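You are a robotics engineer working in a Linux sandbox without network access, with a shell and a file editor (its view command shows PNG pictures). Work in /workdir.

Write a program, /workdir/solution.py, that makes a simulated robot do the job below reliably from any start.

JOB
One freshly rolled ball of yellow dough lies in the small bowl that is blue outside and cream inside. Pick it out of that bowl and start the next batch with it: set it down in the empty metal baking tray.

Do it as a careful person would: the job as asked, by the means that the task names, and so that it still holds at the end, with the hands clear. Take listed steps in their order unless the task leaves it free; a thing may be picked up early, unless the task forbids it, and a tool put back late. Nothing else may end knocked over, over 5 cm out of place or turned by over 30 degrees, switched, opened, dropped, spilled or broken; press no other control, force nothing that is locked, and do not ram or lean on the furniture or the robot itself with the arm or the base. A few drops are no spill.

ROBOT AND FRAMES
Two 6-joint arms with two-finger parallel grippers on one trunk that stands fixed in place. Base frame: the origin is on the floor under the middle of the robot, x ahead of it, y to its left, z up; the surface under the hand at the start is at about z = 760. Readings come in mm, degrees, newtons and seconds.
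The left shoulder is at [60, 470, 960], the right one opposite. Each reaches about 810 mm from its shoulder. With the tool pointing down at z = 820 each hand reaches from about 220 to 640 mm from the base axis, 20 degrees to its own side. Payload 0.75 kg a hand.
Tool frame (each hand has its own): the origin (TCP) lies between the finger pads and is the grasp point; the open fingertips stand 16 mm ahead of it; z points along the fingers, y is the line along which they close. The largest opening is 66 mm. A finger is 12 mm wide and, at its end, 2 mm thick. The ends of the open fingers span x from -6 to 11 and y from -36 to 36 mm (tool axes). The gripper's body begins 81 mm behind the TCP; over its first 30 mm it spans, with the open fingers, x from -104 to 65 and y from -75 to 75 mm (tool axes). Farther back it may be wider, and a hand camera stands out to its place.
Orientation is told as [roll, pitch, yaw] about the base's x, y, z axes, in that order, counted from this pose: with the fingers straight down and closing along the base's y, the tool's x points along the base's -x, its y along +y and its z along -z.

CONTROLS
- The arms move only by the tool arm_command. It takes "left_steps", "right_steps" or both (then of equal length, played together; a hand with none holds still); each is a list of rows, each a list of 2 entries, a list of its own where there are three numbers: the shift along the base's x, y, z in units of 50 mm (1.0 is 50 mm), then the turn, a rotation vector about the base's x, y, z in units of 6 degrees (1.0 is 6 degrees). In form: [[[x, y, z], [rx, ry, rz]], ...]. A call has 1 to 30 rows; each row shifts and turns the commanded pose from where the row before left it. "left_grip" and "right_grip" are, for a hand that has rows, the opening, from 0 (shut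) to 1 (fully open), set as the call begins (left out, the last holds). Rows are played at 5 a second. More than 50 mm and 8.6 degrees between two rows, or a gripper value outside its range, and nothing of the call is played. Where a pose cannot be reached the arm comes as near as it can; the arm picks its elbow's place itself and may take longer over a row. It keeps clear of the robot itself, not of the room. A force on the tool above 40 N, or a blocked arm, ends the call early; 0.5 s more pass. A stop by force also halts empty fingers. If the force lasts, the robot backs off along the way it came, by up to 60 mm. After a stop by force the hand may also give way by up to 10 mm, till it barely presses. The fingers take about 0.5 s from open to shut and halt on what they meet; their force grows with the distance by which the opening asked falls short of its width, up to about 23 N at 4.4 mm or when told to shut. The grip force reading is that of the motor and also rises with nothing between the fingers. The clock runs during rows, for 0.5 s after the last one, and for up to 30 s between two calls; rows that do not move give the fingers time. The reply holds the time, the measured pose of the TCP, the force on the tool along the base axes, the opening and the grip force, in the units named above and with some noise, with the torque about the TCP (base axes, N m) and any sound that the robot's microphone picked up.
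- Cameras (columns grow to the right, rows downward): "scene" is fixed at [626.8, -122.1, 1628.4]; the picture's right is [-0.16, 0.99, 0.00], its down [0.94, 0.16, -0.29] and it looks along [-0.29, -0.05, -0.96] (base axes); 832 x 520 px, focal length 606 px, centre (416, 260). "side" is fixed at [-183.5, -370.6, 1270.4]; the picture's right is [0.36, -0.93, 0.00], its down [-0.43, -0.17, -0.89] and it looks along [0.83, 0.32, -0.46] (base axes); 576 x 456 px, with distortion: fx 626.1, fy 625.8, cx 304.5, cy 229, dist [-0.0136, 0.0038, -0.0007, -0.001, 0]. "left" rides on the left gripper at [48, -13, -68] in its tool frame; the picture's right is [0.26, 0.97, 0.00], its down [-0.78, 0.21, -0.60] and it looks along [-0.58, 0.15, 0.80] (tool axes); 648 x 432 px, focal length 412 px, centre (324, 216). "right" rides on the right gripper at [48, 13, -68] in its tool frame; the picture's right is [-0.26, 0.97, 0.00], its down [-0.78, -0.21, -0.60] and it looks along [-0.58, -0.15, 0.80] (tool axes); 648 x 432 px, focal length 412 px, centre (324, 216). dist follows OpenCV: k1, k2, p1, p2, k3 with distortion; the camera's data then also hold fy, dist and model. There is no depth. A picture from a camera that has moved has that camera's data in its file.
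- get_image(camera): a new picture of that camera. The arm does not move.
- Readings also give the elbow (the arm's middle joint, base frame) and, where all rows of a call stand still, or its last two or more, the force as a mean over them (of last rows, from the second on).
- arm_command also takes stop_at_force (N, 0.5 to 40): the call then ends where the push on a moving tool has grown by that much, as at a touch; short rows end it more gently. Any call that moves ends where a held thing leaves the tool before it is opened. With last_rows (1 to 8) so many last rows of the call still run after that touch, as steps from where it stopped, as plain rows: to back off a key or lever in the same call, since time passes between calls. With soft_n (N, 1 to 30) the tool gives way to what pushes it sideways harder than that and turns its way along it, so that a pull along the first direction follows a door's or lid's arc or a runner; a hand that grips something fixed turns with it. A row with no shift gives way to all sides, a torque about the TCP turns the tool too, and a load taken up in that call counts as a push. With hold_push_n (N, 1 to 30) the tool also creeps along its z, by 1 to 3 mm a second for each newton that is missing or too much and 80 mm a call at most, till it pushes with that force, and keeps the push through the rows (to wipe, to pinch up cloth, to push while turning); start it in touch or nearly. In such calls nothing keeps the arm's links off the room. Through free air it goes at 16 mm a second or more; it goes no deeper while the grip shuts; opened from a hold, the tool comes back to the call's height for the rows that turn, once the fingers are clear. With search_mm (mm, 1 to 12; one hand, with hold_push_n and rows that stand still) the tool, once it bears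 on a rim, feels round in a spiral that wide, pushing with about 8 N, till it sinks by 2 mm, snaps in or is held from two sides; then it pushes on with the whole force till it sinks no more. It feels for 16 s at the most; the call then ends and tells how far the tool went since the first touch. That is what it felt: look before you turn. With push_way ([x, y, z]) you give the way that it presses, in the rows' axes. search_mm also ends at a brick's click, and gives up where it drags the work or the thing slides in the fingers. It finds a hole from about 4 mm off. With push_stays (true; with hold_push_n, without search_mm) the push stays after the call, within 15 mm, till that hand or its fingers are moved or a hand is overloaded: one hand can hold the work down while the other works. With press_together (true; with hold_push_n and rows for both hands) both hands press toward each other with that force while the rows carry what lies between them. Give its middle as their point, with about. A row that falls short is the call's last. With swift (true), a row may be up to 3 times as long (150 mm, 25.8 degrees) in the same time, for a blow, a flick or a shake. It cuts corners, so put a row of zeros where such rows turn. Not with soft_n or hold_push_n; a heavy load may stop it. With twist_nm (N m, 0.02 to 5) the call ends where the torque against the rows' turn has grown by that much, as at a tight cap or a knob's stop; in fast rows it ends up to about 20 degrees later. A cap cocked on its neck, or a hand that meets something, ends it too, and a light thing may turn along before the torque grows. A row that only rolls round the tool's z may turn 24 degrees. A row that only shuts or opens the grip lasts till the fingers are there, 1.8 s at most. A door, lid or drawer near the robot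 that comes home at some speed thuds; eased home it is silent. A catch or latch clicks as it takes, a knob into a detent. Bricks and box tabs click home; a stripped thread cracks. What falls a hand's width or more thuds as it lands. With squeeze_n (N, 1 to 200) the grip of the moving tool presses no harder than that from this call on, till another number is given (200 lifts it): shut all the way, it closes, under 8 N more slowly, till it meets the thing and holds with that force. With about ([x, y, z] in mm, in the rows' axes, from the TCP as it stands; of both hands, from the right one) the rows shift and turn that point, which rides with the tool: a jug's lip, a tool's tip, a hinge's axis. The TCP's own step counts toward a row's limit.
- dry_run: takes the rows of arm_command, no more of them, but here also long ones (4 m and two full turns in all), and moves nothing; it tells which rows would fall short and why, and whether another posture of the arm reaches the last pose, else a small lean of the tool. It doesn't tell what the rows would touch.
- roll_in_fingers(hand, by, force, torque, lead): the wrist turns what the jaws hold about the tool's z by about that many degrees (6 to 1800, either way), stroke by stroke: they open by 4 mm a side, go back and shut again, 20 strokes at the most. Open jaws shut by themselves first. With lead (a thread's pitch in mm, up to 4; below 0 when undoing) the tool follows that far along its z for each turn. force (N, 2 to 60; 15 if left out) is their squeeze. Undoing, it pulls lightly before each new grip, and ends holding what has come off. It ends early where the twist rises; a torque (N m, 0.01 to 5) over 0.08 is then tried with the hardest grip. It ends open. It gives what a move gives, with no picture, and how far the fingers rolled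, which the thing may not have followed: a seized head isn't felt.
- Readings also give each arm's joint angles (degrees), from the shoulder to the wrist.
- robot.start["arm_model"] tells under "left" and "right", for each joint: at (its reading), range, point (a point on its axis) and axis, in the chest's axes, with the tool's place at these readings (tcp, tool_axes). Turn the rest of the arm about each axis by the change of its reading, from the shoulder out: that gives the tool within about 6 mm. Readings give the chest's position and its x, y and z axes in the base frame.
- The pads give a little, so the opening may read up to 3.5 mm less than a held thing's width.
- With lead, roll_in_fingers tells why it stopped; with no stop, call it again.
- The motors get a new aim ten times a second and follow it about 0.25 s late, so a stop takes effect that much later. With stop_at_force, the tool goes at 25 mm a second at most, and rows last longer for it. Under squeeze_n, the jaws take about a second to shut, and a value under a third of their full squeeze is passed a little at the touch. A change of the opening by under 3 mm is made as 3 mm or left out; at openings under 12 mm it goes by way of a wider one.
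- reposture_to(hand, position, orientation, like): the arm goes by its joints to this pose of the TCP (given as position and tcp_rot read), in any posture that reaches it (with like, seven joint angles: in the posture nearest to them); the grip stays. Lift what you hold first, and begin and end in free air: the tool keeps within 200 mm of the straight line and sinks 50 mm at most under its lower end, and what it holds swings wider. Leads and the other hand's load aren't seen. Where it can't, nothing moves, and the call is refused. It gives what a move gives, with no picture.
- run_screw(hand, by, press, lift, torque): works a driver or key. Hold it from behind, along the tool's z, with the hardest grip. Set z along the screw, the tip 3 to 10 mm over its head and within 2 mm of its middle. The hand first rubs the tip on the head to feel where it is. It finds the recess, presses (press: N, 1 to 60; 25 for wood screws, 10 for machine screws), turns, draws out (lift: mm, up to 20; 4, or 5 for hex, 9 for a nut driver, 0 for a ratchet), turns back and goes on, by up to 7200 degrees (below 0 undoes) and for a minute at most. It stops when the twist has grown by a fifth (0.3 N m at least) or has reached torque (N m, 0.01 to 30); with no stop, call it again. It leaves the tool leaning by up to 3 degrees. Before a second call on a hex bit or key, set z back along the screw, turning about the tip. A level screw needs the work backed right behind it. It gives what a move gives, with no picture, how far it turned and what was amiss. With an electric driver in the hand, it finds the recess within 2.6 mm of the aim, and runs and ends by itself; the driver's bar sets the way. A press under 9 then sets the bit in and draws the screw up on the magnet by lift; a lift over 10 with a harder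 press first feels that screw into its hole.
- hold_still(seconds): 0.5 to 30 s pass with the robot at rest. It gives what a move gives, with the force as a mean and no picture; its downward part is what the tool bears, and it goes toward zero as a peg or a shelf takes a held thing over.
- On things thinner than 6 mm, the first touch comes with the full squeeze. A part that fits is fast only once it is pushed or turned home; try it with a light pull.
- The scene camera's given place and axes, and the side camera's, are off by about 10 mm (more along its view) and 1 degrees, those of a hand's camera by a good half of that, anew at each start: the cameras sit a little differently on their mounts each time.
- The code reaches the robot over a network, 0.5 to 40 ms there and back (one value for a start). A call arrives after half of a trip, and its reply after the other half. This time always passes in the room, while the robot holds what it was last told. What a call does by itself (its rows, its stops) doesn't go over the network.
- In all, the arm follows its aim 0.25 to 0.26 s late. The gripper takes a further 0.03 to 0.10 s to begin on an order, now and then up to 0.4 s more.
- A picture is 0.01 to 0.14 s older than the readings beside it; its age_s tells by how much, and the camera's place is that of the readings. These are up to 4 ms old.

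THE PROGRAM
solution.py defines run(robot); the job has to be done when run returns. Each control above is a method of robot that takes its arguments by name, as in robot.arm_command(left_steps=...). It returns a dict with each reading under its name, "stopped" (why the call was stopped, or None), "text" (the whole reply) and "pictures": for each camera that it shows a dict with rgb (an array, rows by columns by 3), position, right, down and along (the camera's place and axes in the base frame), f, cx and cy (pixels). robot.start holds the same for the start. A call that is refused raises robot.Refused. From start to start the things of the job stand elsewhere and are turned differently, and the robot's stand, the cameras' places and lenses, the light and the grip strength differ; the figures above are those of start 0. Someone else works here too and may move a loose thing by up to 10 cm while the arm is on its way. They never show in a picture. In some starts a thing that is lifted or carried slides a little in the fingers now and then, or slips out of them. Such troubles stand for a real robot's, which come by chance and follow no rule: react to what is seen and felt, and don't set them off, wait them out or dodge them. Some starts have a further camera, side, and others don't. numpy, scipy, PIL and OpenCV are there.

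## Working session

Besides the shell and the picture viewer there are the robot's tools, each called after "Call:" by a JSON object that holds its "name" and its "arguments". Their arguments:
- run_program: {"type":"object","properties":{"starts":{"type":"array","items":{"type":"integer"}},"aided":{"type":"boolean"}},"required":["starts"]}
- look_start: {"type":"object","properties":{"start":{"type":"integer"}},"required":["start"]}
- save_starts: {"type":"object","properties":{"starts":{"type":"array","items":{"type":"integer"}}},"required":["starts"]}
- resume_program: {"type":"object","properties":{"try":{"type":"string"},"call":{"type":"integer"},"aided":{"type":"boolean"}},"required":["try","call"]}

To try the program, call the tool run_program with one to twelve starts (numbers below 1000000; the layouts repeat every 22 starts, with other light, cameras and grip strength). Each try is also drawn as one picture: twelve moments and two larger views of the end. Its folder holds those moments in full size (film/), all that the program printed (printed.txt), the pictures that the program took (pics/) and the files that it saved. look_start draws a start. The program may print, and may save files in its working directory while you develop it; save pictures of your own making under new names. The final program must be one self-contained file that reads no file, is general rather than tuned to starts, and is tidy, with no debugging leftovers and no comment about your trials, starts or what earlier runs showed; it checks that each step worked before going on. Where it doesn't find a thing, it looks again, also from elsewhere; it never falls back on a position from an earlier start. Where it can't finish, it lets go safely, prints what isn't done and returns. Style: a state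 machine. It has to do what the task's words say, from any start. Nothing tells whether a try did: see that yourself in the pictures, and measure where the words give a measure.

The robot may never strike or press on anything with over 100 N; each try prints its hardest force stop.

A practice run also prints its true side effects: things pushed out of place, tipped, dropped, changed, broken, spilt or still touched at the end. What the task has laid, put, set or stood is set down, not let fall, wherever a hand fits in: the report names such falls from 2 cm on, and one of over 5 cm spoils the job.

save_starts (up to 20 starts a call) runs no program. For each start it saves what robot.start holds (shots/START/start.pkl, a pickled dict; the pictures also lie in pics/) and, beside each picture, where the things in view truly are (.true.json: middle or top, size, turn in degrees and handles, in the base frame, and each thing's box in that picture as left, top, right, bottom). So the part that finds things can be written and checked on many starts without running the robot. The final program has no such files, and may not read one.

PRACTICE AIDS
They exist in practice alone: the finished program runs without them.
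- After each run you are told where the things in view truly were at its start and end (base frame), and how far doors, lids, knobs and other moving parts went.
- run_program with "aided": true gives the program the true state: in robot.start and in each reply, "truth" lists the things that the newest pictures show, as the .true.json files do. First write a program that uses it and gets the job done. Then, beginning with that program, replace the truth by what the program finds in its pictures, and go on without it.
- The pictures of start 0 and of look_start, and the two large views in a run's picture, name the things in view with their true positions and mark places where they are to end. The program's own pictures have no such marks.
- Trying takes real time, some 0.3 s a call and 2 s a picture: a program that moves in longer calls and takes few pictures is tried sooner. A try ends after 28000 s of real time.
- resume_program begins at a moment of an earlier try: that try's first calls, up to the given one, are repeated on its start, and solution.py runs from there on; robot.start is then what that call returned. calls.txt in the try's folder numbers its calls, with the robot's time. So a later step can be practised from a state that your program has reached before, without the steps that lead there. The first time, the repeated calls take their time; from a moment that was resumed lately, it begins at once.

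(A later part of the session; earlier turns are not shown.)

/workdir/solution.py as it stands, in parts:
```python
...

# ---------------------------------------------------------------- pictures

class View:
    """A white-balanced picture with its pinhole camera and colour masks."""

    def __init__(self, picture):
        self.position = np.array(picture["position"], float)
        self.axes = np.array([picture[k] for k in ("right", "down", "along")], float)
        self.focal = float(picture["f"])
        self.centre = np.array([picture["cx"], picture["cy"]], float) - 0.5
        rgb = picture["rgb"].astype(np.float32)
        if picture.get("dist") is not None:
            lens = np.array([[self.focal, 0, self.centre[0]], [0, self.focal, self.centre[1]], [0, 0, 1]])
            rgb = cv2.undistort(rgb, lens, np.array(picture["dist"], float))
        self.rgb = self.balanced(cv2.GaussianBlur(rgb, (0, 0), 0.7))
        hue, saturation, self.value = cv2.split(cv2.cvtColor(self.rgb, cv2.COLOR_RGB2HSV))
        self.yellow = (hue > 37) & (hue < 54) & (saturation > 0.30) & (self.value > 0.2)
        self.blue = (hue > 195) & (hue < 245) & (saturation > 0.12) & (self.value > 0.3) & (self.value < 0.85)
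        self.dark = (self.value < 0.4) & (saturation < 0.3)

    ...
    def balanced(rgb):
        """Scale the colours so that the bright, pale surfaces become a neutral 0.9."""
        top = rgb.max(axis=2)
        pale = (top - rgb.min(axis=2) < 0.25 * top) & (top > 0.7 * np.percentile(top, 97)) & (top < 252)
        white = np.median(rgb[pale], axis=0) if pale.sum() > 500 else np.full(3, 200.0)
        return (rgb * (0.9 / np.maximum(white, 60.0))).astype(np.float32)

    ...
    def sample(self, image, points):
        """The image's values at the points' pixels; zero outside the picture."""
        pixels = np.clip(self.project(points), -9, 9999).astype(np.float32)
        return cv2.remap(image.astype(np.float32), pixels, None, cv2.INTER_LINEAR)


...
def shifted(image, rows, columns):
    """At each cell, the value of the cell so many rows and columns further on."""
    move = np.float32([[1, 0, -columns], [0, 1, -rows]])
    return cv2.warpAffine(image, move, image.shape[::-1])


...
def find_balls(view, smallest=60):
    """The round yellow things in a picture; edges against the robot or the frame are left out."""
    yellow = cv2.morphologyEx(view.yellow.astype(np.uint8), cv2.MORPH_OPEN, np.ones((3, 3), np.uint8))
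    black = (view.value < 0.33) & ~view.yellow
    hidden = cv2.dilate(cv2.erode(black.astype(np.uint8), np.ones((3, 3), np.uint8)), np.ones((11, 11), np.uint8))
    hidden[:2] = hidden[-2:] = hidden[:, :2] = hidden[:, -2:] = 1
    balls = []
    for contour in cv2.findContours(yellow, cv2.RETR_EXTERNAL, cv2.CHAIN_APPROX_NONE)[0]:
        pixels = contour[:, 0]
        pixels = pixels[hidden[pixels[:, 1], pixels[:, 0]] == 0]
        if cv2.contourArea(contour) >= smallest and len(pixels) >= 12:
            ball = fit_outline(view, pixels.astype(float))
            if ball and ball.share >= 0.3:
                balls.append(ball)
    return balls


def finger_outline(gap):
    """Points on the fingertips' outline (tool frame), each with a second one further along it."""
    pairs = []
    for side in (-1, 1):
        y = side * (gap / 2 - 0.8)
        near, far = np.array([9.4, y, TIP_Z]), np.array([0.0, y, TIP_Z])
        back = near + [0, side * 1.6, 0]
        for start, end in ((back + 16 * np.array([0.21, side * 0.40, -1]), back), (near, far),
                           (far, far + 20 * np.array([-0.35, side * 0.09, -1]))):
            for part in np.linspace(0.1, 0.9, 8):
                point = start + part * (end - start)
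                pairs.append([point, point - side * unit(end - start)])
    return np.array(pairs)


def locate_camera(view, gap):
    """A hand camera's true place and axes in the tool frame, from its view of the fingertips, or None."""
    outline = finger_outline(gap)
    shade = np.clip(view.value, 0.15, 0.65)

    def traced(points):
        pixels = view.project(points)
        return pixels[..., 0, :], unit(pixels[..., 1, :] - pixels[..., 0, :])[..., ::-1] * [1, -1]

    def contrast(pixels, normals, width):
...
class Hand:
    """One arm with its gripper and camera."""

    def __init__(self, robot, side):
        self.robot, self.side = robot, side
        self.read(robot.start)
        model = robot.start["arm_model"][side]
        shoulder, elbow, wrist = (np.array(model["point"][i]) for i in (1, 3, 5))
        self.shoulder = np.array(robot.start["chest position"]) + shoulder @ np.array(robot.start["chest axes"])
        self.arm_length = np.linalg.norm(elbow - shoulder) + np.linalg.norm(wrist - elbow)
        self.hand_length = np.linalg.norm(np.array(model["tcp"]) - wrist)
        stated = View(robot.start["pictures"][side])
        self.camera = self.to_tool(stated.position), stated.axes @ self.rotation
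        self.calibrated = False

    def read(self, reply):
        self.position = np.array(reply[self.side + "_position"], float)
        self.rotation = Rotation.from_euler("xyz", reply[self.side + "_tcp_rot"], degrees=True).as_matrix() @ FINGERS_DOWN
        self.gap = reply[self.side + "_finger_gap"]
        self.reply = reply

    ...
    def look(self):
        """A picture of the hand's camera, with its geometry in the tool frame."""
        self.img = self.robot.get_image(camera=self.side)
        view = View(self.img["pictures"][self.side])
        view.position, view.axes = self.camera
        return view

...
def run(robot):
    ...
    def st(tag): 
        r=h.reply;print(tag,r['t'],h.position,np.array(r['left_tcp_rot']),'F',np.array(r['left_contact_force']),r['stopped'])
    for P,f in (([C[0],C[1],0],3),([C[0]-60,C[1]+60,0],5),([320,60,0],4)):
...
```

```bash
cd /workdir; cat > dev/core.py <<'E'
"""Take the dough ball out of the blue bowl and set it down in the empty baking tray.

The fixed camera finds the bowl, the ball and the tray; the hand's camera guides the fingers
onto the ball. The dough yields to about a newton, so it is gripped by width, not by force.
Where no hand reaches both bowl and tray, the ball rests on the counter while the hands change.
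"""
from collections import Counter
from dataclasses import dataclass

import cv2
import numpy as np
from scipy.optimize import least_squares
from scipy.spatial.transform import Rotation

# Lengths are in mm and angles in degrees, in the base frame unless told otherwise.
COUNTER_Z = 760.0
BALL_RADIUS = 13.1
BOWL_RADIUS, BOWL_RIM_Z, BOWL_FLOOR_Z = 74.0, COUNTER_Z + 67, COUNTER_Z + 5
TRAY_HALF, TRAY_RIM_Z, TRAY_FLOOR_Z = 142.0, COUNTER_Z + 27, COUNTER_Z + 3
MAP_X, MAP_Y, MAP_STEP = (180.0, 960.0), (-720.0, 660.0), 2.0

TIP_Z = 16.0                           # the fingertips, along the tool's z
GRASP = np.array([3.5, 0.0, 6.0])      # the ball's middle between the pads, in the tool frame
FULL_GAP, APPROACH_GAP = 66.0, 40.0
PINCH = 3.2                            # how much narrower than the ball the fingers close
WALL_MARGIN = 72.0                     # between the ball's new place and the tray's walls
BOWL_LEAN, OPEN_LEAN = 15.0, 22.0      # the fingers' greatest lean in the bowl and elsewhere
OVER_BOWL_Z, OVER_TRAY_Z, TRAVEL_Z = BOWL_RIM_Z + 50, TRAY_RIM_Z + 42, BOWL_RIM_Z + 85

UP = np.array([0.0, 0.0, 1.0])
FINGERS_DOWN = np.diag([-1.0, 1.0, -1.0])
STILL = [[0, 0, 0], [0, 0, 0]]


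def unit(v):
    return v / np.linalg.norm(v, axis=-1, keepdims=True)


def turn(axis, degrees):
    return Rotation.from_rotvec(np.radians(degrees) * unit(np.array(axis, float))).as_matrix()


def at_height(point, z):
    return np.array([point[0], point[1], z], float)


def flat_distance(a, b):
    return np.linalg.norm(np.asarray(a)[..., :2] - np.asarray(b)[..., :2], axis=-1)


def square(size):
    return np.ones((size, size), np.uint8)


# ---------------------------------------------------------------- pictures

class View:
    """A white-balanced picture with its pinhole camera and colour masks."""

    def __init__(self, picture):
        self.position = np.array(picture["position"], float)
        self.axes = np.array([picture[k] for k in ("right", "down", "along")], float)
        self.focal = float(picture["f"])
        self.centre = np.array([picture["cx"], picture["cy"]], float) - 0.5
        rgb = picture["rgb"].astype(np.float32)
        if picture.get("dist") is not None:
            lens = np.array([[self.focal, 0, self.centre[0]], [0, self.focal, self.centre[1]], [0, 0, 1]])
            rgb = cv2.undistort(rgb, lens, np.array(picture["dist"], float))
        self.rgb = self.balanced(cv2.GaussianBlur(rgb, (0, 0), 0.7))
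        hue, saturation, self.value = cv2.split(cv2.cvtColor(self.rgb, cv2.COLOR_RGB2HSV))
        self.yellow = (hue > 37) & (hue < 54) & (saturation > 0.30) & (self.value > 0.2)
        self.blue = (hue > 195) & (hue < 245) & (saturation > 0.12) & (self.value > 0.3) & (self.value < 0.85)
        self.dark = (self.value < 0.4) & (saturation < 0.3)

    @staticmethod
    def balanced(rgb):
        """Scale the colours so that the bright, pale surfaces become a neutral 0.9."""
        top = rgb.max(axis=2)
        pale = (top - rgb.min(axis=2) < 0.3 * top) & (top > 0.7 * np.percentile(top, 97)) & (top < 252)
        white = np.median(rgb[pale], axis=0) if pale.sum() > 500 else np.full(3, 200.0)
        return (rgb * (0.9 / np.maximum(white, 60.0))).astype(np.float32)

    def project(self, points):
        seen = (np.asarray(points, float) - self.position) @ self.axes.T
        return self.centre + self.focal * seen[..., :2] / np.maximum(seen[..., 2:], 1e-3)

    def rays(self, pixels):
        flat = (np.asarray(pixels, float) - self.centre) / self.focal
        return unit(np.concatenate([flat, np.ones_like(flat[..., :1])], axis=-1) @ self.axes)

    def sample(self, image, points):
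        """The image's values at the points' pixels; zero outside the picture."""
        pixels = np.clip(self.project(points), -9, 9999).astype(np.float32)
        return cv2.remap(image.astype(np.float32), pixels, None, cv2.INTER_LINEAR)


class Map:
    """A view redrawn on the level plane at height z; rows follow x and columns y."""

    def __init__(self, view, z):
        x, y = np.meshgrid(np.arange(*MAP_X, MAP_STEP), np.arange(*MAP_Y, MAP_STEP), indexing="ij")
        self.points = np.dstack([x, y, np.full_like(x, z)])
        self.yellow = view.sample(view.yellow, self.points)
        self.blue = view.sample(view.blue, self.points)
        robot = cv2.morphologyEx(view.dark.astype(np.uint8), cv2.MORPH_OPEN, square(7))
        clear = view.sample(1 - robot, self.points) > 0.99
        self.seen = cv2.erode(clear.astype(np.uint8), square(5)).astype(np.float32)
        shade = np.log(view.sample(view.rgb[..., 0], self.points) + 0.1)
        self.slope_x = cv2.Sobel(shade, cv2.CV_32F, 0, 1, scale=1 / 8)
        self.slope_y = cv2.Sobel(shade, cv2.CV_32F, 1, 0, scale=1 / 8)

    def edges(self, angle, full):
        """How clearly (0 to 1) each cell lies on an edge whose normal has this angle (radians)."""
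        c, s = np.float32(np.cos(angle)), np.float32(np.sin(angle))
        across = np.abs(c * self.slope_x + s * self.slope_y)
        along = np.abs(c * self.slope_y - s * self.slope_x)
        return np.clip((across - 2 * along) / full, 0, 1) * self.seen

    def room(self):
        """Each cell's distance from the nearest edge, dough or unseen place."""
        bare = (np.hypot(self.slope_x, self.slope_y) < 0.05) & (self.seen > 0) & (self.yellow == 0)
        bare[0] = False
        return cv2.distanceTransform(bare.astype(np.uint8), cv2.DIST_L2, 5) * MAP_STEP


def shifted(image, rows, columns):
    """At each cell, the value of the cell so many rows and columns further on."""
    return cv2.warpAffine(image, np.float32([[1, 0, -columns], [0, 1, -rows]]), image.shape[::-1])


def find_bowl(view):
    """The middle of the round rim that is blue outside and pale inside, or None."""
    plan = Map(view, BOWL_RIM_Z)
    radius = BOWL_RADIUS / MAP_STEP
    near_blue = cv2.dilate(plan.blue, square(5))
    angles = np.linspace(0, 2 * np.pi, 48, endpoint=False)
    ring, blue = 0, 0
    for angle in angles:
        step = radius * np.cos(angle), radius * np.sin(angle)
        ring = ring + shifted(cv2.dilate(plan.edges(angle, 0.03), square(2)), *step) / len(angles)
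        blue = blue + shifted(near_blue, *step) / len(angles)
    inside = (int(1.2 * radius),) * 2
    pale = (cv2.blur(plan.blue, inside) < 0.03) & (cv2.blur(plan.yellow, inside) < 0.15)
    score = (ring + np.minimum(blue, 0.25)) * pale
    best = np.unravel_index(score.argmax(), score.shape)
    return plan.points[best] if score[best] > 0.72 else None


@dataclass
class Tray:
    middle: np.ndarray
    axes: np.ndarray
    support: float

    def local(self, points):
        return (np.asarray(points)[..., :2] - self.middle) @ self.axes

    def margin(self, points):
        """How far the points lie inside the nearest wall; below zero outside."""
        beyond = np.abs(self.local(points)) - TRAY_HALF
        return np.maximum(-beyond.max(axis=-1), 0) - np.linalg.norm(np.maximum(beyond, 0), axis=-1)

    def nearest(self, point, margin):
        """The place nearest to the point that keeps this margin to the walls."""
        return self.middle + self.axes @ np.clip(self.local(point), margin - TRAY_HALF, TRAY_HALF - margin)


def find_tray(view, near=None):
    """The square rim with no more than one ball of dough in it, or None.

    With near, only the surroundings of that place count, and more of the rim may be hidden.
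    """
    plan = Map(view, TRAY_RIM_Z)
    half = int(round(TRAY_HALF / MAP_STEP))
    size = int(np.hypot(*plan.seen.shape))
    allowed = np.ones_like(plan.seen) if near is None else np.float32(flat_distance(plan.points, near) < 140)
    best = None
    for yaw in np.radians(np.arange(0, 90, 2.0)):
        axes = np.array([[np.cos(yaw), -np.sin(yaw)], [np.sin(yaw), np.cos(yaw)]])
        to_plan = np.c_[axes.T, np.array(plan.seen.shape[::-1]) / 2 - axes.T @ [size / 2, size / 2]]

        def upright(image):
            return cv2.warpAffine(image, to_plan, (size, size), flags=cv2.INTER_LINEAR | cv2.WARP_INVERSE_MAP)

        def both_walls(image, rows, columns):
            wall = cv2.blur(image, (2 * rows or 1, 2 * columns or 1))
            return shifted(wall, rows, columns) + shifted(wall, -rows, -columns)

        seen = upright(plan.seen)
        visible = (both_walls(seen, half, 0) + both_walls(seen, 0, half)) / 4
        ends = both_walls(cv2.dilate(upright(plan.edges(yaw, 0.06)), np.ones((3, 1))), half, 0)
        sides = both_walls(cv2.dilate(upright(plan.edges(yaw + np.pi / 2, 0.06)), np.ones((1, 3))), 0, half)
        found = (ends + sides) / 4
        dough = cv2.boxFilter(upright(plan.yellow), -1, (2 * half, 2 * half), normalize=False) * MAP_STEP ** 2
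        score = (found - 0.5 * (visible - found)) * (dough < 1200) * (np.minimum(ends, sides) > 0.4) * upright(allowed)
        row, column = np.unravel_index(score.argmax(), score.shape)
        if best is None or score[row, column] > best.support:
            middle = (to_plan @ [column, row, 1])[::-1] * MAP_STEP + [MAP_X[0], MAP_Y[0]]
            best = Tray(middle, axes, float(score[row, column]))
    return best if best.support > (0.4 if near is None else 0.3) else None


@dataclass
class Ball:
    """A ball's outline, seen from origin along ray."""
    origin: np.ndarray
    ray: np.ndarray
    size: float     # the mean angular radius
    width: float    # the radius along the frame's y, as a share of the mean

    def centre(self):
        return self.origin + self.ray * BALL_RADIUS / np.sin(self.size)

    def at_height(self, z):
        return self.origin + self.ray * (z - self.origin[2]) / min(self.ray[2], -1e-3)


def fit_ball(view, pixels):
    """Fit a slightly oval outline to these edge pixels; None if they show too little of one."""
    rays = view.rays(pixels)
    middle = unit(rays.mean(axis=0))
    across = unit(np.array([0.0, 1.0, 0.0]) - middle[1] * middle)
    plane = np.array([across, np.cross(middle, across)])
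    flat = rays @ plane.T / (rays @ middle)[:, None]
    scale = np.linalg.norm(flat, axis=1).mean()
    noise = 0.02 + 0.5 / (view.focal * scale)

    def polar(shape):
        offsets = flat / scale - shape[:2]
        return np.linalg.norm(offsets, axis=1), np.arctan2(offsets[:, 1], offsets[:, 0])

    def misfit(shape):
        radii, angles = polar(shape)
        oval = shape[2] * (1 + shape[3] * np.cos(2 * angles) + shape[4] * np.sin(2 * angles))
        return np.r_[(radii - oval) / noise, shape[3:] / 0.03]

    fit = least_squares(misfit, [0, 0, 1, 0, 0], loss="soft_l1")
    angles = polar(fit.x)[1][np.abs(fit.fun[:-2]) < 2]
    if len(np.unique(np.floor(angles / (2 * np.pi) * 18))) < 7 or np.hypot(*fit.x[3:]) > 0.35:
        return None
    return Ball(view.position, unit(middle + scale * fit.x[:2] @ plane), np.arctan(scale * fit.x[2]), 1 + fit.x[3])


def find_balls(view, least_area):
    """The round yellow things in a picture; edges against the robot or the frame are left out."""
    yellow = cv2.morphologyEx(view.yellow.astype(np.uint8), cv2.MORPH_OPEN, square(3))
    black = ((view.value < 0.33) & ~view.yellow).astype(np.uint8)
    hidden = cv2.dilate(cv2.erode(black, square(5)), square(11))
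    hidden[:2] = hidden[-2:] = hidden[:, :2] = hidden[:, -2:] = 1
    balls = []
    for contour in cv2.findContours(yellow, cv2.RETR_EXTERNAL, cv2.CHAIN_APPROX_NONE)[0]:
        pixels = contour[:, 0][hidden[contour[:, 0, 1], contour[:, 0, 0]] == 0]
        if cv2.contourArea(contour) >= least_area and len(pixels) >= 12:
            balls.append(fit_ball(view, pixels))
    return [ball for ball in balls if ball]


def finger_outline(gap):
    """Points on the fingertips' outline (tool frame), each with a second one further along it."""
    pairs = []
    for side in (-1, 1):
        y = side * (gap / 2 - 0.8)
        near, far = np.array([9.4, y, TIP_Z]), np.array([0.0, y, TIP_Z])
        back = near + [0, side * 1.6, 0]
        for start, end in ((back + 16 * np.array([0.21, side * 0.40, -1]), back), (near, far),
                           (far, far + 20 * np.array([-0.35, side * 0.09, -1]))):
            for part in np.linspace(0.1, 0.9, 8):
                point = start + part * (end - start)
                pairs.append([point, point - side * unit(end - start)])
    return np.array(pairs)


def locate_camera(view, gap):
    """A hand camera's true place and axes in the tool frame, from its view of the fingertips, or None."""
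    outline = finger_outline(gap)
    shade = np.clip(view.value, 0.15, 0.65)

    def traced(points):
        pixels = view.project(points)
        return pixels[..., 0, :], unit(pixels[..., 1, :] - pixels[..., 0, :])[..., ::-1] * [1, -1]

    def contrast(pixels, normals, width):
        smooth = cv2.GaussianBlur(shade, (0, 0), width / 2)
        outside, inside = (cv2.remap(smooth, np.float32(pixels + step * normals), None, cv2.INTER_LINEAR,
                                     borderMode=cv2.BORDER_REPLICATE) for step in (width, -width))
        return outside - inside

    def as_seen(error):
        return (outline - view.position - error[:3]) @ Rotation.from_rotvec(error[3:]).as_matrix() + view.position

    steps = np.arange(-19.5, 20, 1.5)
    shifts = np.stack(np.meshgrid(steps, steps, steps), axis=-1).reshape(-1, 3)
    error = np.r_[shifts[contrast(*traced(outline - shifts[:, None, None]), 6.0).mean(axis=1).argmax()], 0, 0, 0]
    for reach in (8.0, 4.0):
        pixels, normals = traced(as_seen(error))
        probes = pixels + np.arange(-reach, reach, 0.25)[:, None, None] * normals
        edges = probes[contrast(probes, normals, 1.5).argmax(axis=0), np.arange(len(pixels))]

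        def misfit(guess):
            return np.r_[((traced(as_seen(guess))[0] - edges) * normals).sum(axis=1), guess[3:] / np.radians(0.3)]

        fit = least_squares(misfit, error, loss="cauchy", x_scale=[1] * 3 + [0.01] * 3)
        error = fit.x
    if (np.abs(fit.fun) < 1.5).mean() < 0.8:
        return None
    return view.position + error[:3], view.axes @ Rotation.from_rotvec(error[3:]).as_matrix().T


# ---------------------------------------------------------------- hands

class Hand:
    """One arm with its gripper and camera."""

    def __init__(self, robot, side):
        self.robot, self.side = robot, side
        start = robot.start
        self.read(start)
        model = start["arm_model"][side]
        shoulder, elbow, wrist = (np.array(model["point"][i]) for i in (1, 3, 5))
        self.shoulder = np.array(start["chest position"]) + shoulder @ np.array(start["chest axes"])
        self.arm_length = np.linalg.norm(elbow - shoulder) + np.linalg.norm(wrist - elbow)
        self.hand_length = np.linalg.norm(np.array(model["tcp"]) - wrist)
        self.rest = self.shoulder * [1, 0.9, 1] + [210, 0, 40]
        stated = View(start["pictures"][side])
        self.camera = self.to_tool(stated.position), stated.axes @ self.rotation
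        self.calibrated = False

    def read(self, reply):
        def reading(name):
            return reply.get(f"{self.side}_{name}")

        self.position = np.array(reading("position"), float)
        self.rotation = Rotation.from_euler("xyz", reading("tcp_rot"), degrees=True).as_matrix() @ FINGERS_DOWN
        self.gap = reading("finger_gap")
        self.lift_force = (reading("mean force") or reading("contact_force"))[2]

    def to_tool(self, point):
        return (np.asarray(point) - self.position) @ self.rotation

    def to_base(self, point):
        return self.position + self.rotation @ point

    def stretch(self, points, lean):
        """The share of the arm's length that it takes to bring the TCP there with the fingers leaning out."""
        out = flat_distance(points, self.shoulder) - self.hand_length * np.sin(np.radians(lean))
        up = np.asarray(points)[..., 2] - self.shoulder[2] + self.hand_length * np.cos(np.radians(lean))
        return np.hypot(out, up) / self.arm_length

    def reaches(self, points, lean):
        return self.stretch(points, lean) < 0.955

    def attitude(self, point, most_lean, yaw=0.0):
        """Fingers down and turned by yaw, leaning out just enough to keep the elbow well bent."""
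        leans = np.linspace(0, most_lean, 16)
        lean = leans[min((self.stretch(point, leans) > 0.925).sum(), len(leans) - 1)]
        return turn(np.cross(point - self.shoulder, UP), lean) @ turn(UP, yaw) @ FINGERS_DOWN

    def command(self, rows, gap=None):
        """Play the rows; returns why they were stopped, or None."""
        grip = {} if gap is None else {f"{self.side}_grip": gap / FULL_GAP}
        reply = self.robot.arm_command(**{f"{self.side}_steps": rows}, **grip)
        self.read(reply)
        return reply["stopped"]

    def move(self, position, rotation=None, pace=35.0, gap=None):
        """Go straight to the pose by up to pace mm a row, easing in and out; False if stopped."""
        shift = position - self.position
        spin = Rotation.from_matrix(np.eye(3) if rotation is None else rotation @ self.rotation.T).as_rotvec(True)
        count = int(np.ceil(1.35 * max(np.linalg.norm(shift) / pace, np.linalg.norm(spin) / 7.0, 0.1)))
        shares = np.sqrt(np.sin(np.pi * (np.arange(count) + 0.5) / count))
        rows = [[(shift * share / 50).tolist(), (spin * share / 6).tolist()] for share in shares / shares.sum()]
        return not any(self.command(rows[first:first + 30], gap) for first in range(0, count, 30))

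    def rise(self, z, pace=35.0):
        """Go straight up till the readings show this height; False if stopped."""
        for _ in range(3):
            if self.position[2] < z - 6 and not self.move(at_height(self.position, z + 8), pace=pace):
                return False
        return True

    def set_gap(self, gap):
        self.command([STILL] * 3, gap)

    def park(self):
        """Withdraw to the hand's own side, clear of the work and of the fixed camera's view of it."""
        if np.linalg.norm(self.position - self.rest) > 40:
            self.rise(OVER_BOWL_Z)
            self.move(self.rest, FINGERS_DOWN, pace=45.0, gap=FULL_GAP)

    def look(self):
        """A picture of the hand's camera, with its geometry in the tool frame."""
        view = View(self.robot.get_image(camera=self.side)["pictures"][self.side])
        view.position, view.axes = self.camera
        if not self.calibrated and self.gap > 0.9 * FULL_GAP:
            camera = locate_camera(view, self.gap)
            if camera:
                view.position, view.axes = self.camera = camera
                self.calibrated = True
        return view

    def ball_near(self, place, within):
        """The ball (tool frame) that the hand's camera sees nearest to this place, or None."""
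        balls = [ball for ball in find_balls(self.look(), 500)
                 if np.linalg.norm(self.to_base(ball.centre()) - place) < within]
        return min(balls, key=lambda ball: np.linalg.norm(self.to_base(ball.centre()) - place), default=None)

    def held_ball(self):
        return self.ball_near(self.to_base(GRASP), 18.0)


# ---------------------------------------------------------------- the job

class Job:
    """A state machine: each state is a method that returns the next state, or None at the end."""

    MOST_VISITS = 10

    def __init__(self, robot):
        self.robot = robot
        self.hands = [Hand(robot, side) for side in ("right", "left")]
        self.hand = None
        self.bowl = self.tray = self.ball = self.counter = self.spot = None
        self.other_dough = []
        self.holding = self.laid = False
        self.trouble = ""

    def run(self):
        visits = Counter()
        state = self.survey
        while state:
            visits[state] += 1
            if visits[state] > self.MOST_VISITS:
                state = self.failed(f"the step '{state.__name__}' did not work in {self.MOST_VISITS} tries")
            try:
                state = state()
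            except self.robot.Refused as refusal:
                state = None if state == self.give_up else self.failed(f"the robot refused a move ({refusal})")

    def failed(self, trouble):
        self.trouble = trouble
        return self.give_up

    # ---- knowledge of the scene

    def picture(self, camera):
        return View(self.robot.get_image(camera=camera)["pictures"][camera])

    def viewpoints(self):
        """Ever more distant ways to see the counter: the fixed cameras, then the hands' from several places."""
        yield self.picture("scene")
        yield self.picture("scene")
        if "side" in self.robot.start["pictures"]:
            yield self.picture("side")
        for hand in self.hands:
            for x, y in ((300, 0.7), (330, 0.25), (230, 0.3), (420, 0.55)):
                place = np.array([x, y * hand.shoulder[1], 1060.0])
                hand.move(place, turn([0, 1, 0], 12) @ FINGERS_DOWN)
                yield self.picture(hand.side)
            hand.park()

    def in_bowl(self, point):
        return self.bowl is not None and flat_distance(point, self.bowl) < BOWL_RADIUS - 8

    def floor_under(self, point):
        if self.in_bowl(point):
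            return BOWL_FLOOR_Z
        return TRAY_FLOOR_Z if self.tray.margin(point) > 0 else COUNTER_Z

    def our_ball(self, view):
        """The ball in the bowl or, once that is known, a lone ball near its last place; else None."""
        balls = find_balls(view, 50)
        places = [ball.at_height(COUNTER_Z + 15) for ball in balls]
        mine = [place for ball, place in zip(balls, places)
                if 0.7 < np.linalg.norm(place - ball.origin) * ball.size / BALL_RADIUS < 1.4
                and sum(flat_distance(place, other) < 62 for other in places + self.other_dough) == 1
                and (self.in_bowl(place) or self.ball is not None and flat_distance(place, self.ball) < 400)]
        if not mine:
            return None
        ball = min(mine, key=lambda place: flat_distance(place, self.bowl if self.ball is None else self.ball))
        if self.ball is None:
            self.other_dough = [place for place in places if place is not ball]
        return ball

    def lean_limit(self, point):
        return BOWL_LEAN if self.in_bowl(point) else OPEN_LEAN

    def tray_spot(self, hand):
        """A place well inside the tray, the nearer its middle the better, or None if out of the hand's reach."""
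        nearest = self.tray.nearest(hand.shoulder, WALL_MARGIN)
        for part in np.linspace(0, 1, 6):
            spot = at_height(self.tray.middle + part * (nearest - self.tray.middle), OVER_TRAY_Z)
            if hand.stretch(spot, 8.0) < 0.9:
                break
        return spot if hand.reaches(spot, OPEN_LEAN) else None

    def counter_spot(self):
        """The barest place on the counter that both hands reach, or None."""
        points = self.counter.points + UP * (OVER_TRAY_Z - COUNTER_Z)
        room = np.minimum(self.counter.room(), -self.tray.margin(points))
        if self.bowl is not None:
            room = np.minimum(room, flat_distance(points, self.bowl) - BOWL_RADIUS - 15)
        stretch = np.maximum(*(hand.stretch(points, 10.0) for hand in self.hands))
        score = np.minimum(room, 90) - 500 * np.maximum(stretch - 0.87, 0)
        score[(stretch > 0.96) | (room < 35) | (points[..., 0] < 270)] = -np.inf
        best = np.unravel_index(score.argmax(), score.shape)
        return points[best] if np.isfinite(score[best]) else None

    def grasp_yaw(self):
        """The turn about the vertical that keeps the open fingers off a nearby wall."""
        outward = None
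        if abs(self.tray.margin(self.ball)) < 50:
            outward = self.tray.axes[:, np.abs(self.tray.local(self.ball)).argmax()]
        if self.bowl is not None and 12 < flat_distance(self.ball, self.bowl) < BOWL_RADIUS + 55:
            outward = (self.ball - self.bowl)[:2]
        return 0.0 if outward is None else (np.degrees(np.arctan2(outward[1], outward[0])) + 90) % 180 - 90

    def sight_ball(self, within):
        """Update the ball's place from the hand's camera, by its size and by the surface that it lies on."""
        hand = self.hand
        ball = hand.ball_near(self.ball, within)
        if ball is None:
            return None
        by_size = hand.to_base(ball.centre())
        in_base = Ball(hand.to_base(ball.origin), hand.rotation @ ball.ray, ball.size, ball.width)
        by_floor = in_base.at_height(self.floor_under(self.ball) + BALL_RADIUS)
        place = by_size + 0.4 * (by_floor - by_size) if np.linalg.norm(by_floor - by_size) < 15 else by_size
        if self.in_bowl(self.ball):
            self.bowl = self.bowl + at_height(place - self.ball, 0)
        self.ball = place
        return ball

    def lower_to_floor(self):
        """Step down till the fingertips bear on the surface or it pushes the ball up between them."""
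        hand = self.hand
        floor = self.floor_under(hand.position) + TIP_Z
        if not hand.move(at_height(hand.position, floor + 16), pace=10.0):
            return False
        first, free_force = hand.held_ball(), hand.lift_force
        if first is None:
            return False
        for _ in range(14):
            height = hand.position[2]
            if hand.command([[[0, 0, -3.0 / 50], [0, 0, 0]], STILL, STILL]):
                return False
            ball = hand.held_ball()
            pressing = hand.lift_force > max(free_force, 6.0) + 2 and height - hand.position[2] < 1.5
            if pressing or ball is None or first.ray[2] - ball.ray[2] > 0.005:
                return ball is not None and hand.position[2] < floor + 18
            free_force = max(free_force, hand.lift_force) if height - hand.position[2] > 2.5 else free_force
        return False

    def let_go(self):
        self.hand.set_gap(APPROACH_GAP - 2)
        self.holding = False
        self.ball = self.hand.to_base(GRASP)

    # ---- states

    def survey(self):
        """With both hands withdrawn, find the bowl, the tray and the ball."""
        for hand in self.hands:
            hand.park()
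        bowl = tray = ball = None
        for view in self.viewpoints():
            if self.counter is None or ball is None and tray is None and bowl is None:
                self.counter = Map(view, COUNTER_Z)
            bowl = find_bowl(view) if bowl is None else bowl
            self.bowl = self.bowl if bowl is None else bowl
            tray = tray or find_tray(view)
            ball = self.our_ball(view) if ball is None else ball
            if tray and ball is not None:
                self.tray, self.ball = tray, ball
                return self.plan
        return self.failed("the empty tray was not found" if ball is not None else "the dough ball was not found")

    def plan(self):
        """Finish if the ball lies in the tray; else choose the hand that takes it next."""
        for hand in self.hands:
            hand.park()
        if self.laid and self.tray.margin(self.ball) > 0:
            print("Done: the dough ball lies in the empty baking tray.")
            return None
        self.laid = False
        above = at_height(self.ball, OVER_BOWL_Z if self.in_bowl(self.ball) else OVER_TRAY_Z)
        by_ease = sorted(self.hands, key=lambda hand: hand.stretch(above, 0.0))
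        through = [hand for hand in by_ease
                   if hand.reaches(above, self.lean_limit(self.ball)) and self.tray_spot(hand) is not None]
        self.hand = (through or by_ease)[0]
        if self.hand.stretch(above, 30.0) > 0.98:
            return self.failed("the dough ball is out of reach")
        return self.approach

    def approach(self):
        """Bring the open hand over the ball and find it with the hand's camera."""
        hand, expected = self.hand, self.ball
        rotation = hand.attitude(at_height(self.ball, TRAVEL_Z), 30.0, self.grasp_yaw())
        over = at_height(self.ball + rotation[:, 0] * 35, TRAVEL_Z)
        if not (hand.rise(OVER_BOWL_Z) and hand.move(over, rotation, gap=FULL_GAP)):
            return self.survey
        if not self.sight_ball(within=90.0) or not hand.calibrated:
            return self.survey
        return self.survey if flat_distance(self.ball, expected) > 65 else self.descend

    def descend(self):
        """Go down in stages, looking after each, till the ball lies between the pads."""
        hand = self.hand
        above = at_height(self.ball, OVER_BOWL_Z if self.in_bowl(self.ball) else OVER_TRAY_Z)
        lean = self.lean_limit(self.ball) if hand.reaches(above, self.lean_limit(self.ball)) else 30.0
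        rotation = hand.attitude(above, lean, self.grasp_yaw())
        for height, within in ((70.0, 30.0), (24.0, 20.0)):
            if not hand.move(self.ball - rotation @ GRASP + UP * height, rotation, pace=18.0, gap=APPROACH_GAP):
                return self.survey
            ball = self.sight_ball(within)
            if ball is None:
                return self.survey
        self.width = 2 * BALL_RADIUS * ball.width
        for _ in range(10):
            off = hand.to_tool(self.ball) - GRASP
            if abs(off[0]) < 2.0 and abs(off[1]) < 2.5 and off[2] < 2.0:
                return self.grasp
            if off[2] > 8:
                self.width = 2 * BALL_RADIUS * ball.width
            off[2] = max(off[2] - (3.0 if np.hypot(*off[:2]) > 2.5 else 0.5), 0.0)
            ball = hand.move(hand.to_base(off), pace=8.0) and self.sight_ball(within=15.0)
            if not ball or hand.lift_force > 12:
                break
        off = hand.to_tool(self.ball) - GRASP
        return self.grasp if ball and np.all(np.abs(off) < [4.0, 5.0, 5.0]) else self.survey

    def grasp(self):
        """Close to a little under the ball's width, lift, and see that the ball came along."""
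        hand = self.hand
        hand.set_gap(self.width + 4)
        hand.set_gap(self.width - PINCH)
        self.holding = True
        hand.rise(hand.position[2] + 25, pace=25.0)
        return self.carry if hand.held_ball() else self.lost

    def carry(self):
        """Look where the tray is now, and carry the ball over it or over a bare place for the other hand."""
        hand = self.hand
        near_bowl = self.bowl is not None and flat_distance(hand.position, self.bowl) < 2 * BOWL_RADIUS
        if not hand.rise(OVER_BOWL_Z if near_bowl else OVER_TRAY_Z, pace=25.0) and not hand.held_ball():
            return self.lost
        self.tray = find_tray(self.picture("scene"), self.tray.middle) or self.tray
        self.spot = self.tray_spot(hand)
        if self.spot is None:
            self.spot = self.counter_spot()
        if self.spot is None:
            return self.failed("there is no bare place where the other hand could take the ball over")
        path = np.linspace(hand.position, self.spot, 20)
        near_bowl = self.bowl is not None and flat_distance(path, self.bowl).min() < 2 * BOWL_RADIUS
        over = at_height(self.spot, OVER_BOWL_Z if near_bowl else OVER_TRAY_Z + 8)
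        rotation = hand.attitude(over, OPEN_LEAN)
        arrived = (hand.rise(over[2] - 8, pace=25.0) and hand.move(over, rotation, pace=28.0)
                   and hand.move(self.spot - UP * 8, rotation, pace=15.0))
        if not hand.held_ball():
            return self.lost
        return self.check_spot if arrived else self.carry

    def check_spot(self):
        """Make sure that the tray is still under the ball, or still well away from the place on the counter."""
        was_inside = self.tray.margin(self.spot) > 0
        self.tray = find_tray(self.picture("scene"), self.tray.middle) or self.tray
        margin = self.tray.margin(self.hand.position)
        return self.set_down if (margin > WALL_MARGIN - 22 if was_inside else margin < -30) else self.carry

    def set_down(self):
        """Lower the ball till it touches, open, and leave straight up."""
        if not self.lower_to_floor():
            return self.carry if self.hand.held_ball() else self.lost
        self.let_go()
        self.laid = True
        return self.survey

    def lost(self):
        """The ball is not in the fingers: open them and look for it again."""
        self.let_go()
        return self.survey

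    def give_up(self):
        """Put down what is held, withdraw, and tell what is left undone."""
        print(f"Not done: the dough ball has not been set down in the tray; {self.trouble}.")
        if self.holding:
            self.lower_to_floor()
            self.let_go()
        for hand in self.hands:
            hand.park()


def run(robot):
    Job(robot).run()
E
cat > dev/tail.py <<'E'


# ======== development logging ========
np.set_printoptions(precision=1, suppress=True, linewidth=200)
class Spy:
    def __init__(self, robot):
        self.r = robot; self.start = robot.start; self.Refused = robot.Refused; self.t = 0; self.n = 0; self.job = None
        self.truth = {}; self.note(robot.start); self.last = None
    def note(self, rep):
        T = rep.get('truth') or []
        for t in T:
            if t['name'] in ('small bowl', 'spare baking tray') and 'centre' in t:
                old = self.truth.get(t['name'])
                if old is not None and np.linalg.norm(np.array(old) - t['centre']) > 3: print('      !! MOVED', t['name'], old, '->', t['centre'], t['yaw'])
                self.truth[t['name']] = t['centre']
        B = [t for t in T if t['name'] == 'dough ball']
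        if 'others' not in self.truth and B:
            self.truth['others'] = self.truth['small bowl']
        if B:
            o = self.truth['others']
            B = [t for t in B if not (t['centre'][0] > o[0] + 190 and t['centre'][1] < o[1] + 20 and t['centre'][2] < 776)]
        self.ball = B[0] if B else None
    def tb(self):
        b = self.ball
        if not b: return 'T none'
        K = np.array(b['corners']) if 'corners' in b else np.zeros((4, 3))
        return 'T %s top+%.0f ext %s' % (np.array(b['centre']), b.get('top_z', 0) - b['centre'][2], np.ptp(K, axis=0)[:2])
    def arm_command(self, **k):
        rep = self.r.arm_command(**k); self.n += 1; self.t = rep['t']
        s = 'left' if 'left_steps' in k else 'right'
        print('    #%d %.1f %s %s rot %s F %s gap %.1f%s' % (self.n, rep['t'], s[0], np.array(rep[s + '_position']), np.array(rep[s + '_tcp_rot']), np.array(rep.get(s + '_mean force') or rep[s + '_contact_force']), rep[s + '_finger_gap'], ' STOP ' + str(rep['stopped']) if rep['stopped'] else ''))
        for line in rep['text'].split('\n'):
            if line.split(':')[0] not in self.start and 'mean force' not in line and 'joints allow' not in line: print('       text:', line[:200])
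        return rep
    def get_image(self, camera):
        rep = self.r.get_image(camera=camera); self.n += 1; self.note(rep)
        return rep
def run(robot):
    spy = Spy(robot); job = Job(spy)
    def wrap(name):
        f = getattr(Job, name)
        def g(self):
            print('[%s] t=%.1f #%d' % (name, spy.t, spy.n))
            r = f(self)
            if name == 'survey': print('   bowl', self.bowl, 'ball', self.ball, 'tray', self.tray and (self.tray.middle, round(self.tray.support, 2)), spy.tb())
            if name in ('carry', 'check_spot'): print('   spot', self.spot, 'tray', self.tray.middle, round(self.tray.support, 2), spy.truth.get('spare baking tray'))
            if name == 'descend': print('   width', getattr(self, 'width', None))
            return r
        g.__name__ = name; setattr(Job, name, g)
    for n in 'survey plan approach descend grasp carry check_spot set_down lost give_up'.split():
        if hasattr(Job, n): wrap(n)
    bn = Hand.ball_near
    def ball_near(self, place, within):
        b = bn(self, place, within)
        print('      see#%d' % spy.n, b and '%s w %.1f rayz %.4f base %s' % (b.centre(), 2 * BALL_RADIUS * b.width, b.ray[2], self.to_base(b.centre())), spy.tb())
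        return b
    Hand.ball_near = ball_near
    job.run()
    print('END t=%.1f' % spy.t)
E
cat dev/core.py dev/tail.py > solution.py; python3 -c "import solution"
```

```text
(no output)
```

Call:
{"name": "run_program", "arguments": {"starts": [3], "aided": true}}

```text
start 3: the program ran to its end; ended at 80 s after 81 calls; force stops 0; side effects: none; picture: runs/007_start3/film.png
truly, at the start (base frame, mm): dough ball middle [400.0, -140.0, 778.0]; spare baking tray top [622.0, 242.0, 763.0], turned 90.0 degrees; small bowl middle [400.0, -140.0, 794.0], turned -90.0 degrees; spare baking tray middle [622.0, 242.0, 774.0], turned 90.0 degrees; dough ball middle [650.0, -166.0, 774.0]; dough ball middle [662.0, -210.0, 773.0]; dough ball middle [661.0, -261.0, 774.0]; dough ball middle [614.0, -353.0, 773.0]; tray of dough balls middle [666.0, -275.0, 774.0], turned -87.0 degrees; dough ball middle [699.0, -167.0, 774.0]; dough ball middle [661.0, -305.0, 772.0]; dough ball middle [697.0, -206.0, 772.0]
truly, at the end (base frame, mm): dough ball middle [587.0, 291.0, 773.0]; spare baking tray top [622.0, 242.0, 763.0], turned 90.0 degrees; small bowl middle [397.0, -150.0, 794.0], turned -89.0 degrees; dough ball middle [614.0, -353.0, 773.0]
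 -8.8] gap 20.2
    #57 56.8 l [319.7  21.7 837.1] rot [3.  1.8 0.2] F [-0.6  0.4 -9.9] gap 20.2
    #59 62.0 l [586.5 283.1 859.8] rot [-2.9 -2.2 -0.1] F [-24.8   8.1  -0.2] gap 20.2
    #60 63.4 l [588.4 288.6 825.7] rot [-1.1 -1.7  0. ] F [ 4.8 -3.   6.3] gap 20.2
      see#61 [3.4 0.3 6.2] w 24.1 rayz 0.8166 base [585.2 288.8 819.4] T [587. 289. 819.] top+14 ext [25. 12.]
   spot [586. 290. 829.] tray [628. 248.] 0.92 [622.0, 242.0, 774.0]
[check_spot] t=63.4 #61
   spot [586. 290. 829.] tray [628. 248.] 0.67 [622.0, 242.0, 774.0]
[set_down] t=63.4 #62
    #63 66.0 l [588.2 289.  795.1] rot [-1.  -1.8  0.1] F [ 4.5 -2.1  5.8] gap 20.2
      see#64 [ 4.4 -0.1  4.6] w 24.9 rayz 0.8164 base [583.9 288.8 790.4] T [586. 290. 789.] top+14 ext [24. 12.]
    #65 67.1 l [588.  290.3 791. ] rot [-0.7 -1.7  0. ] F [0.4 0.1 4.8] gap 20.2
      see#66 [3.9 0.1 5.4] w 24.5 rayz 0.8163 base [584.3 290.3 785.5] T [586. 291. 784.] top+14 ext [25. 12.]
    #67 68.3 l [587.6 290.5 787.3] rot [-0.6 -1.5  0. ] F [-3.5  1.8  5. ] gap 20.2
      see#68 [3.6 0.1 5.8] w 24.2 rayz 0.8162 base [584.2 290.5 781.4] T [585. 291. 781.] top+14 ext [24. 12.]
    #69 69.4 l [587.9 290.3 785.4] rot [-0.6 -1.6  0. ] F [ 2.5 -0.5  5.6] gap 20.2
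      see#70 [ 4.2 -0.1  4.8] w 24.7 rayz 0.8163 base [583.8 290.2 780.5] T [586. 291. 779.] top+14 ext [25. 12.]
    #71 70.6 l [587.3 290.4 781.7] rot [-0.6 -1.5  0. ] F [-2.5  1.2  5.1] gap 20.2
      see#72 [ 4.9 -0.3  3.9] w 25.1 rayz 0.8166 base [582.5 290.1 777.7] T [585. 291. 775.] top+14 ext [24. 12.]
    #73 71.7 l [588.4 290.  780. ] rot [-0.7 -1.8  0. ] F [ 4.7 -1.2  5.3] gap 20.2
      see#74 [ 4.6 -0.2  4.3] w 24.9 rayz 0.8164 base [583.9 289.8 775.5] T [586. 291. 773.] top+14 ext [24. 12.]
    #75 72.8 l [588.5 290.  779.3] rot [-0.7 -1.8  0. ] F [-0.7  0.4  8.3] gap 20.5
      see#76 [ 5.1 -0.3  3.5] w 25.2 rayz 0.8159 base [583.5 289.6 775.7] T [586. 290. 773.] top+14 ext [24. 12.]
    #77 75.0 l [588.5 289.7 779.6] rot [-0.5 -1.9 -0.1] F [-2.1  1.   0.1] gap 38.2
[survey] t=75.0 #77
    #78 76.6 l [583.  291.5 851.8] rot [0.5 1.  0. ] F [-1.  -0.2 -8.6] gap 38.2
    #79 77.5 l [584.7 290.9 885. ] rot [0.4 1.  0. ] F [-1.4 -0.3 -8.2] gap 38.2
    #80 80.2 l [ 279.   421.1 1029.7] rot [-0.8 -2.2 -0.2] F [11.9 -4.5  3.7] gap 66.0
   bowl [ 402. -132.  827.] ball [591.5 294.8 775. ] tray (array([628., 250.]), 0.91) T [587. 291. 773.] top+13 ext [29. 21.]
[plan] t=80.2 #81
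Done: the dough ball lies in the empty baking tray.
END t=80.2
```

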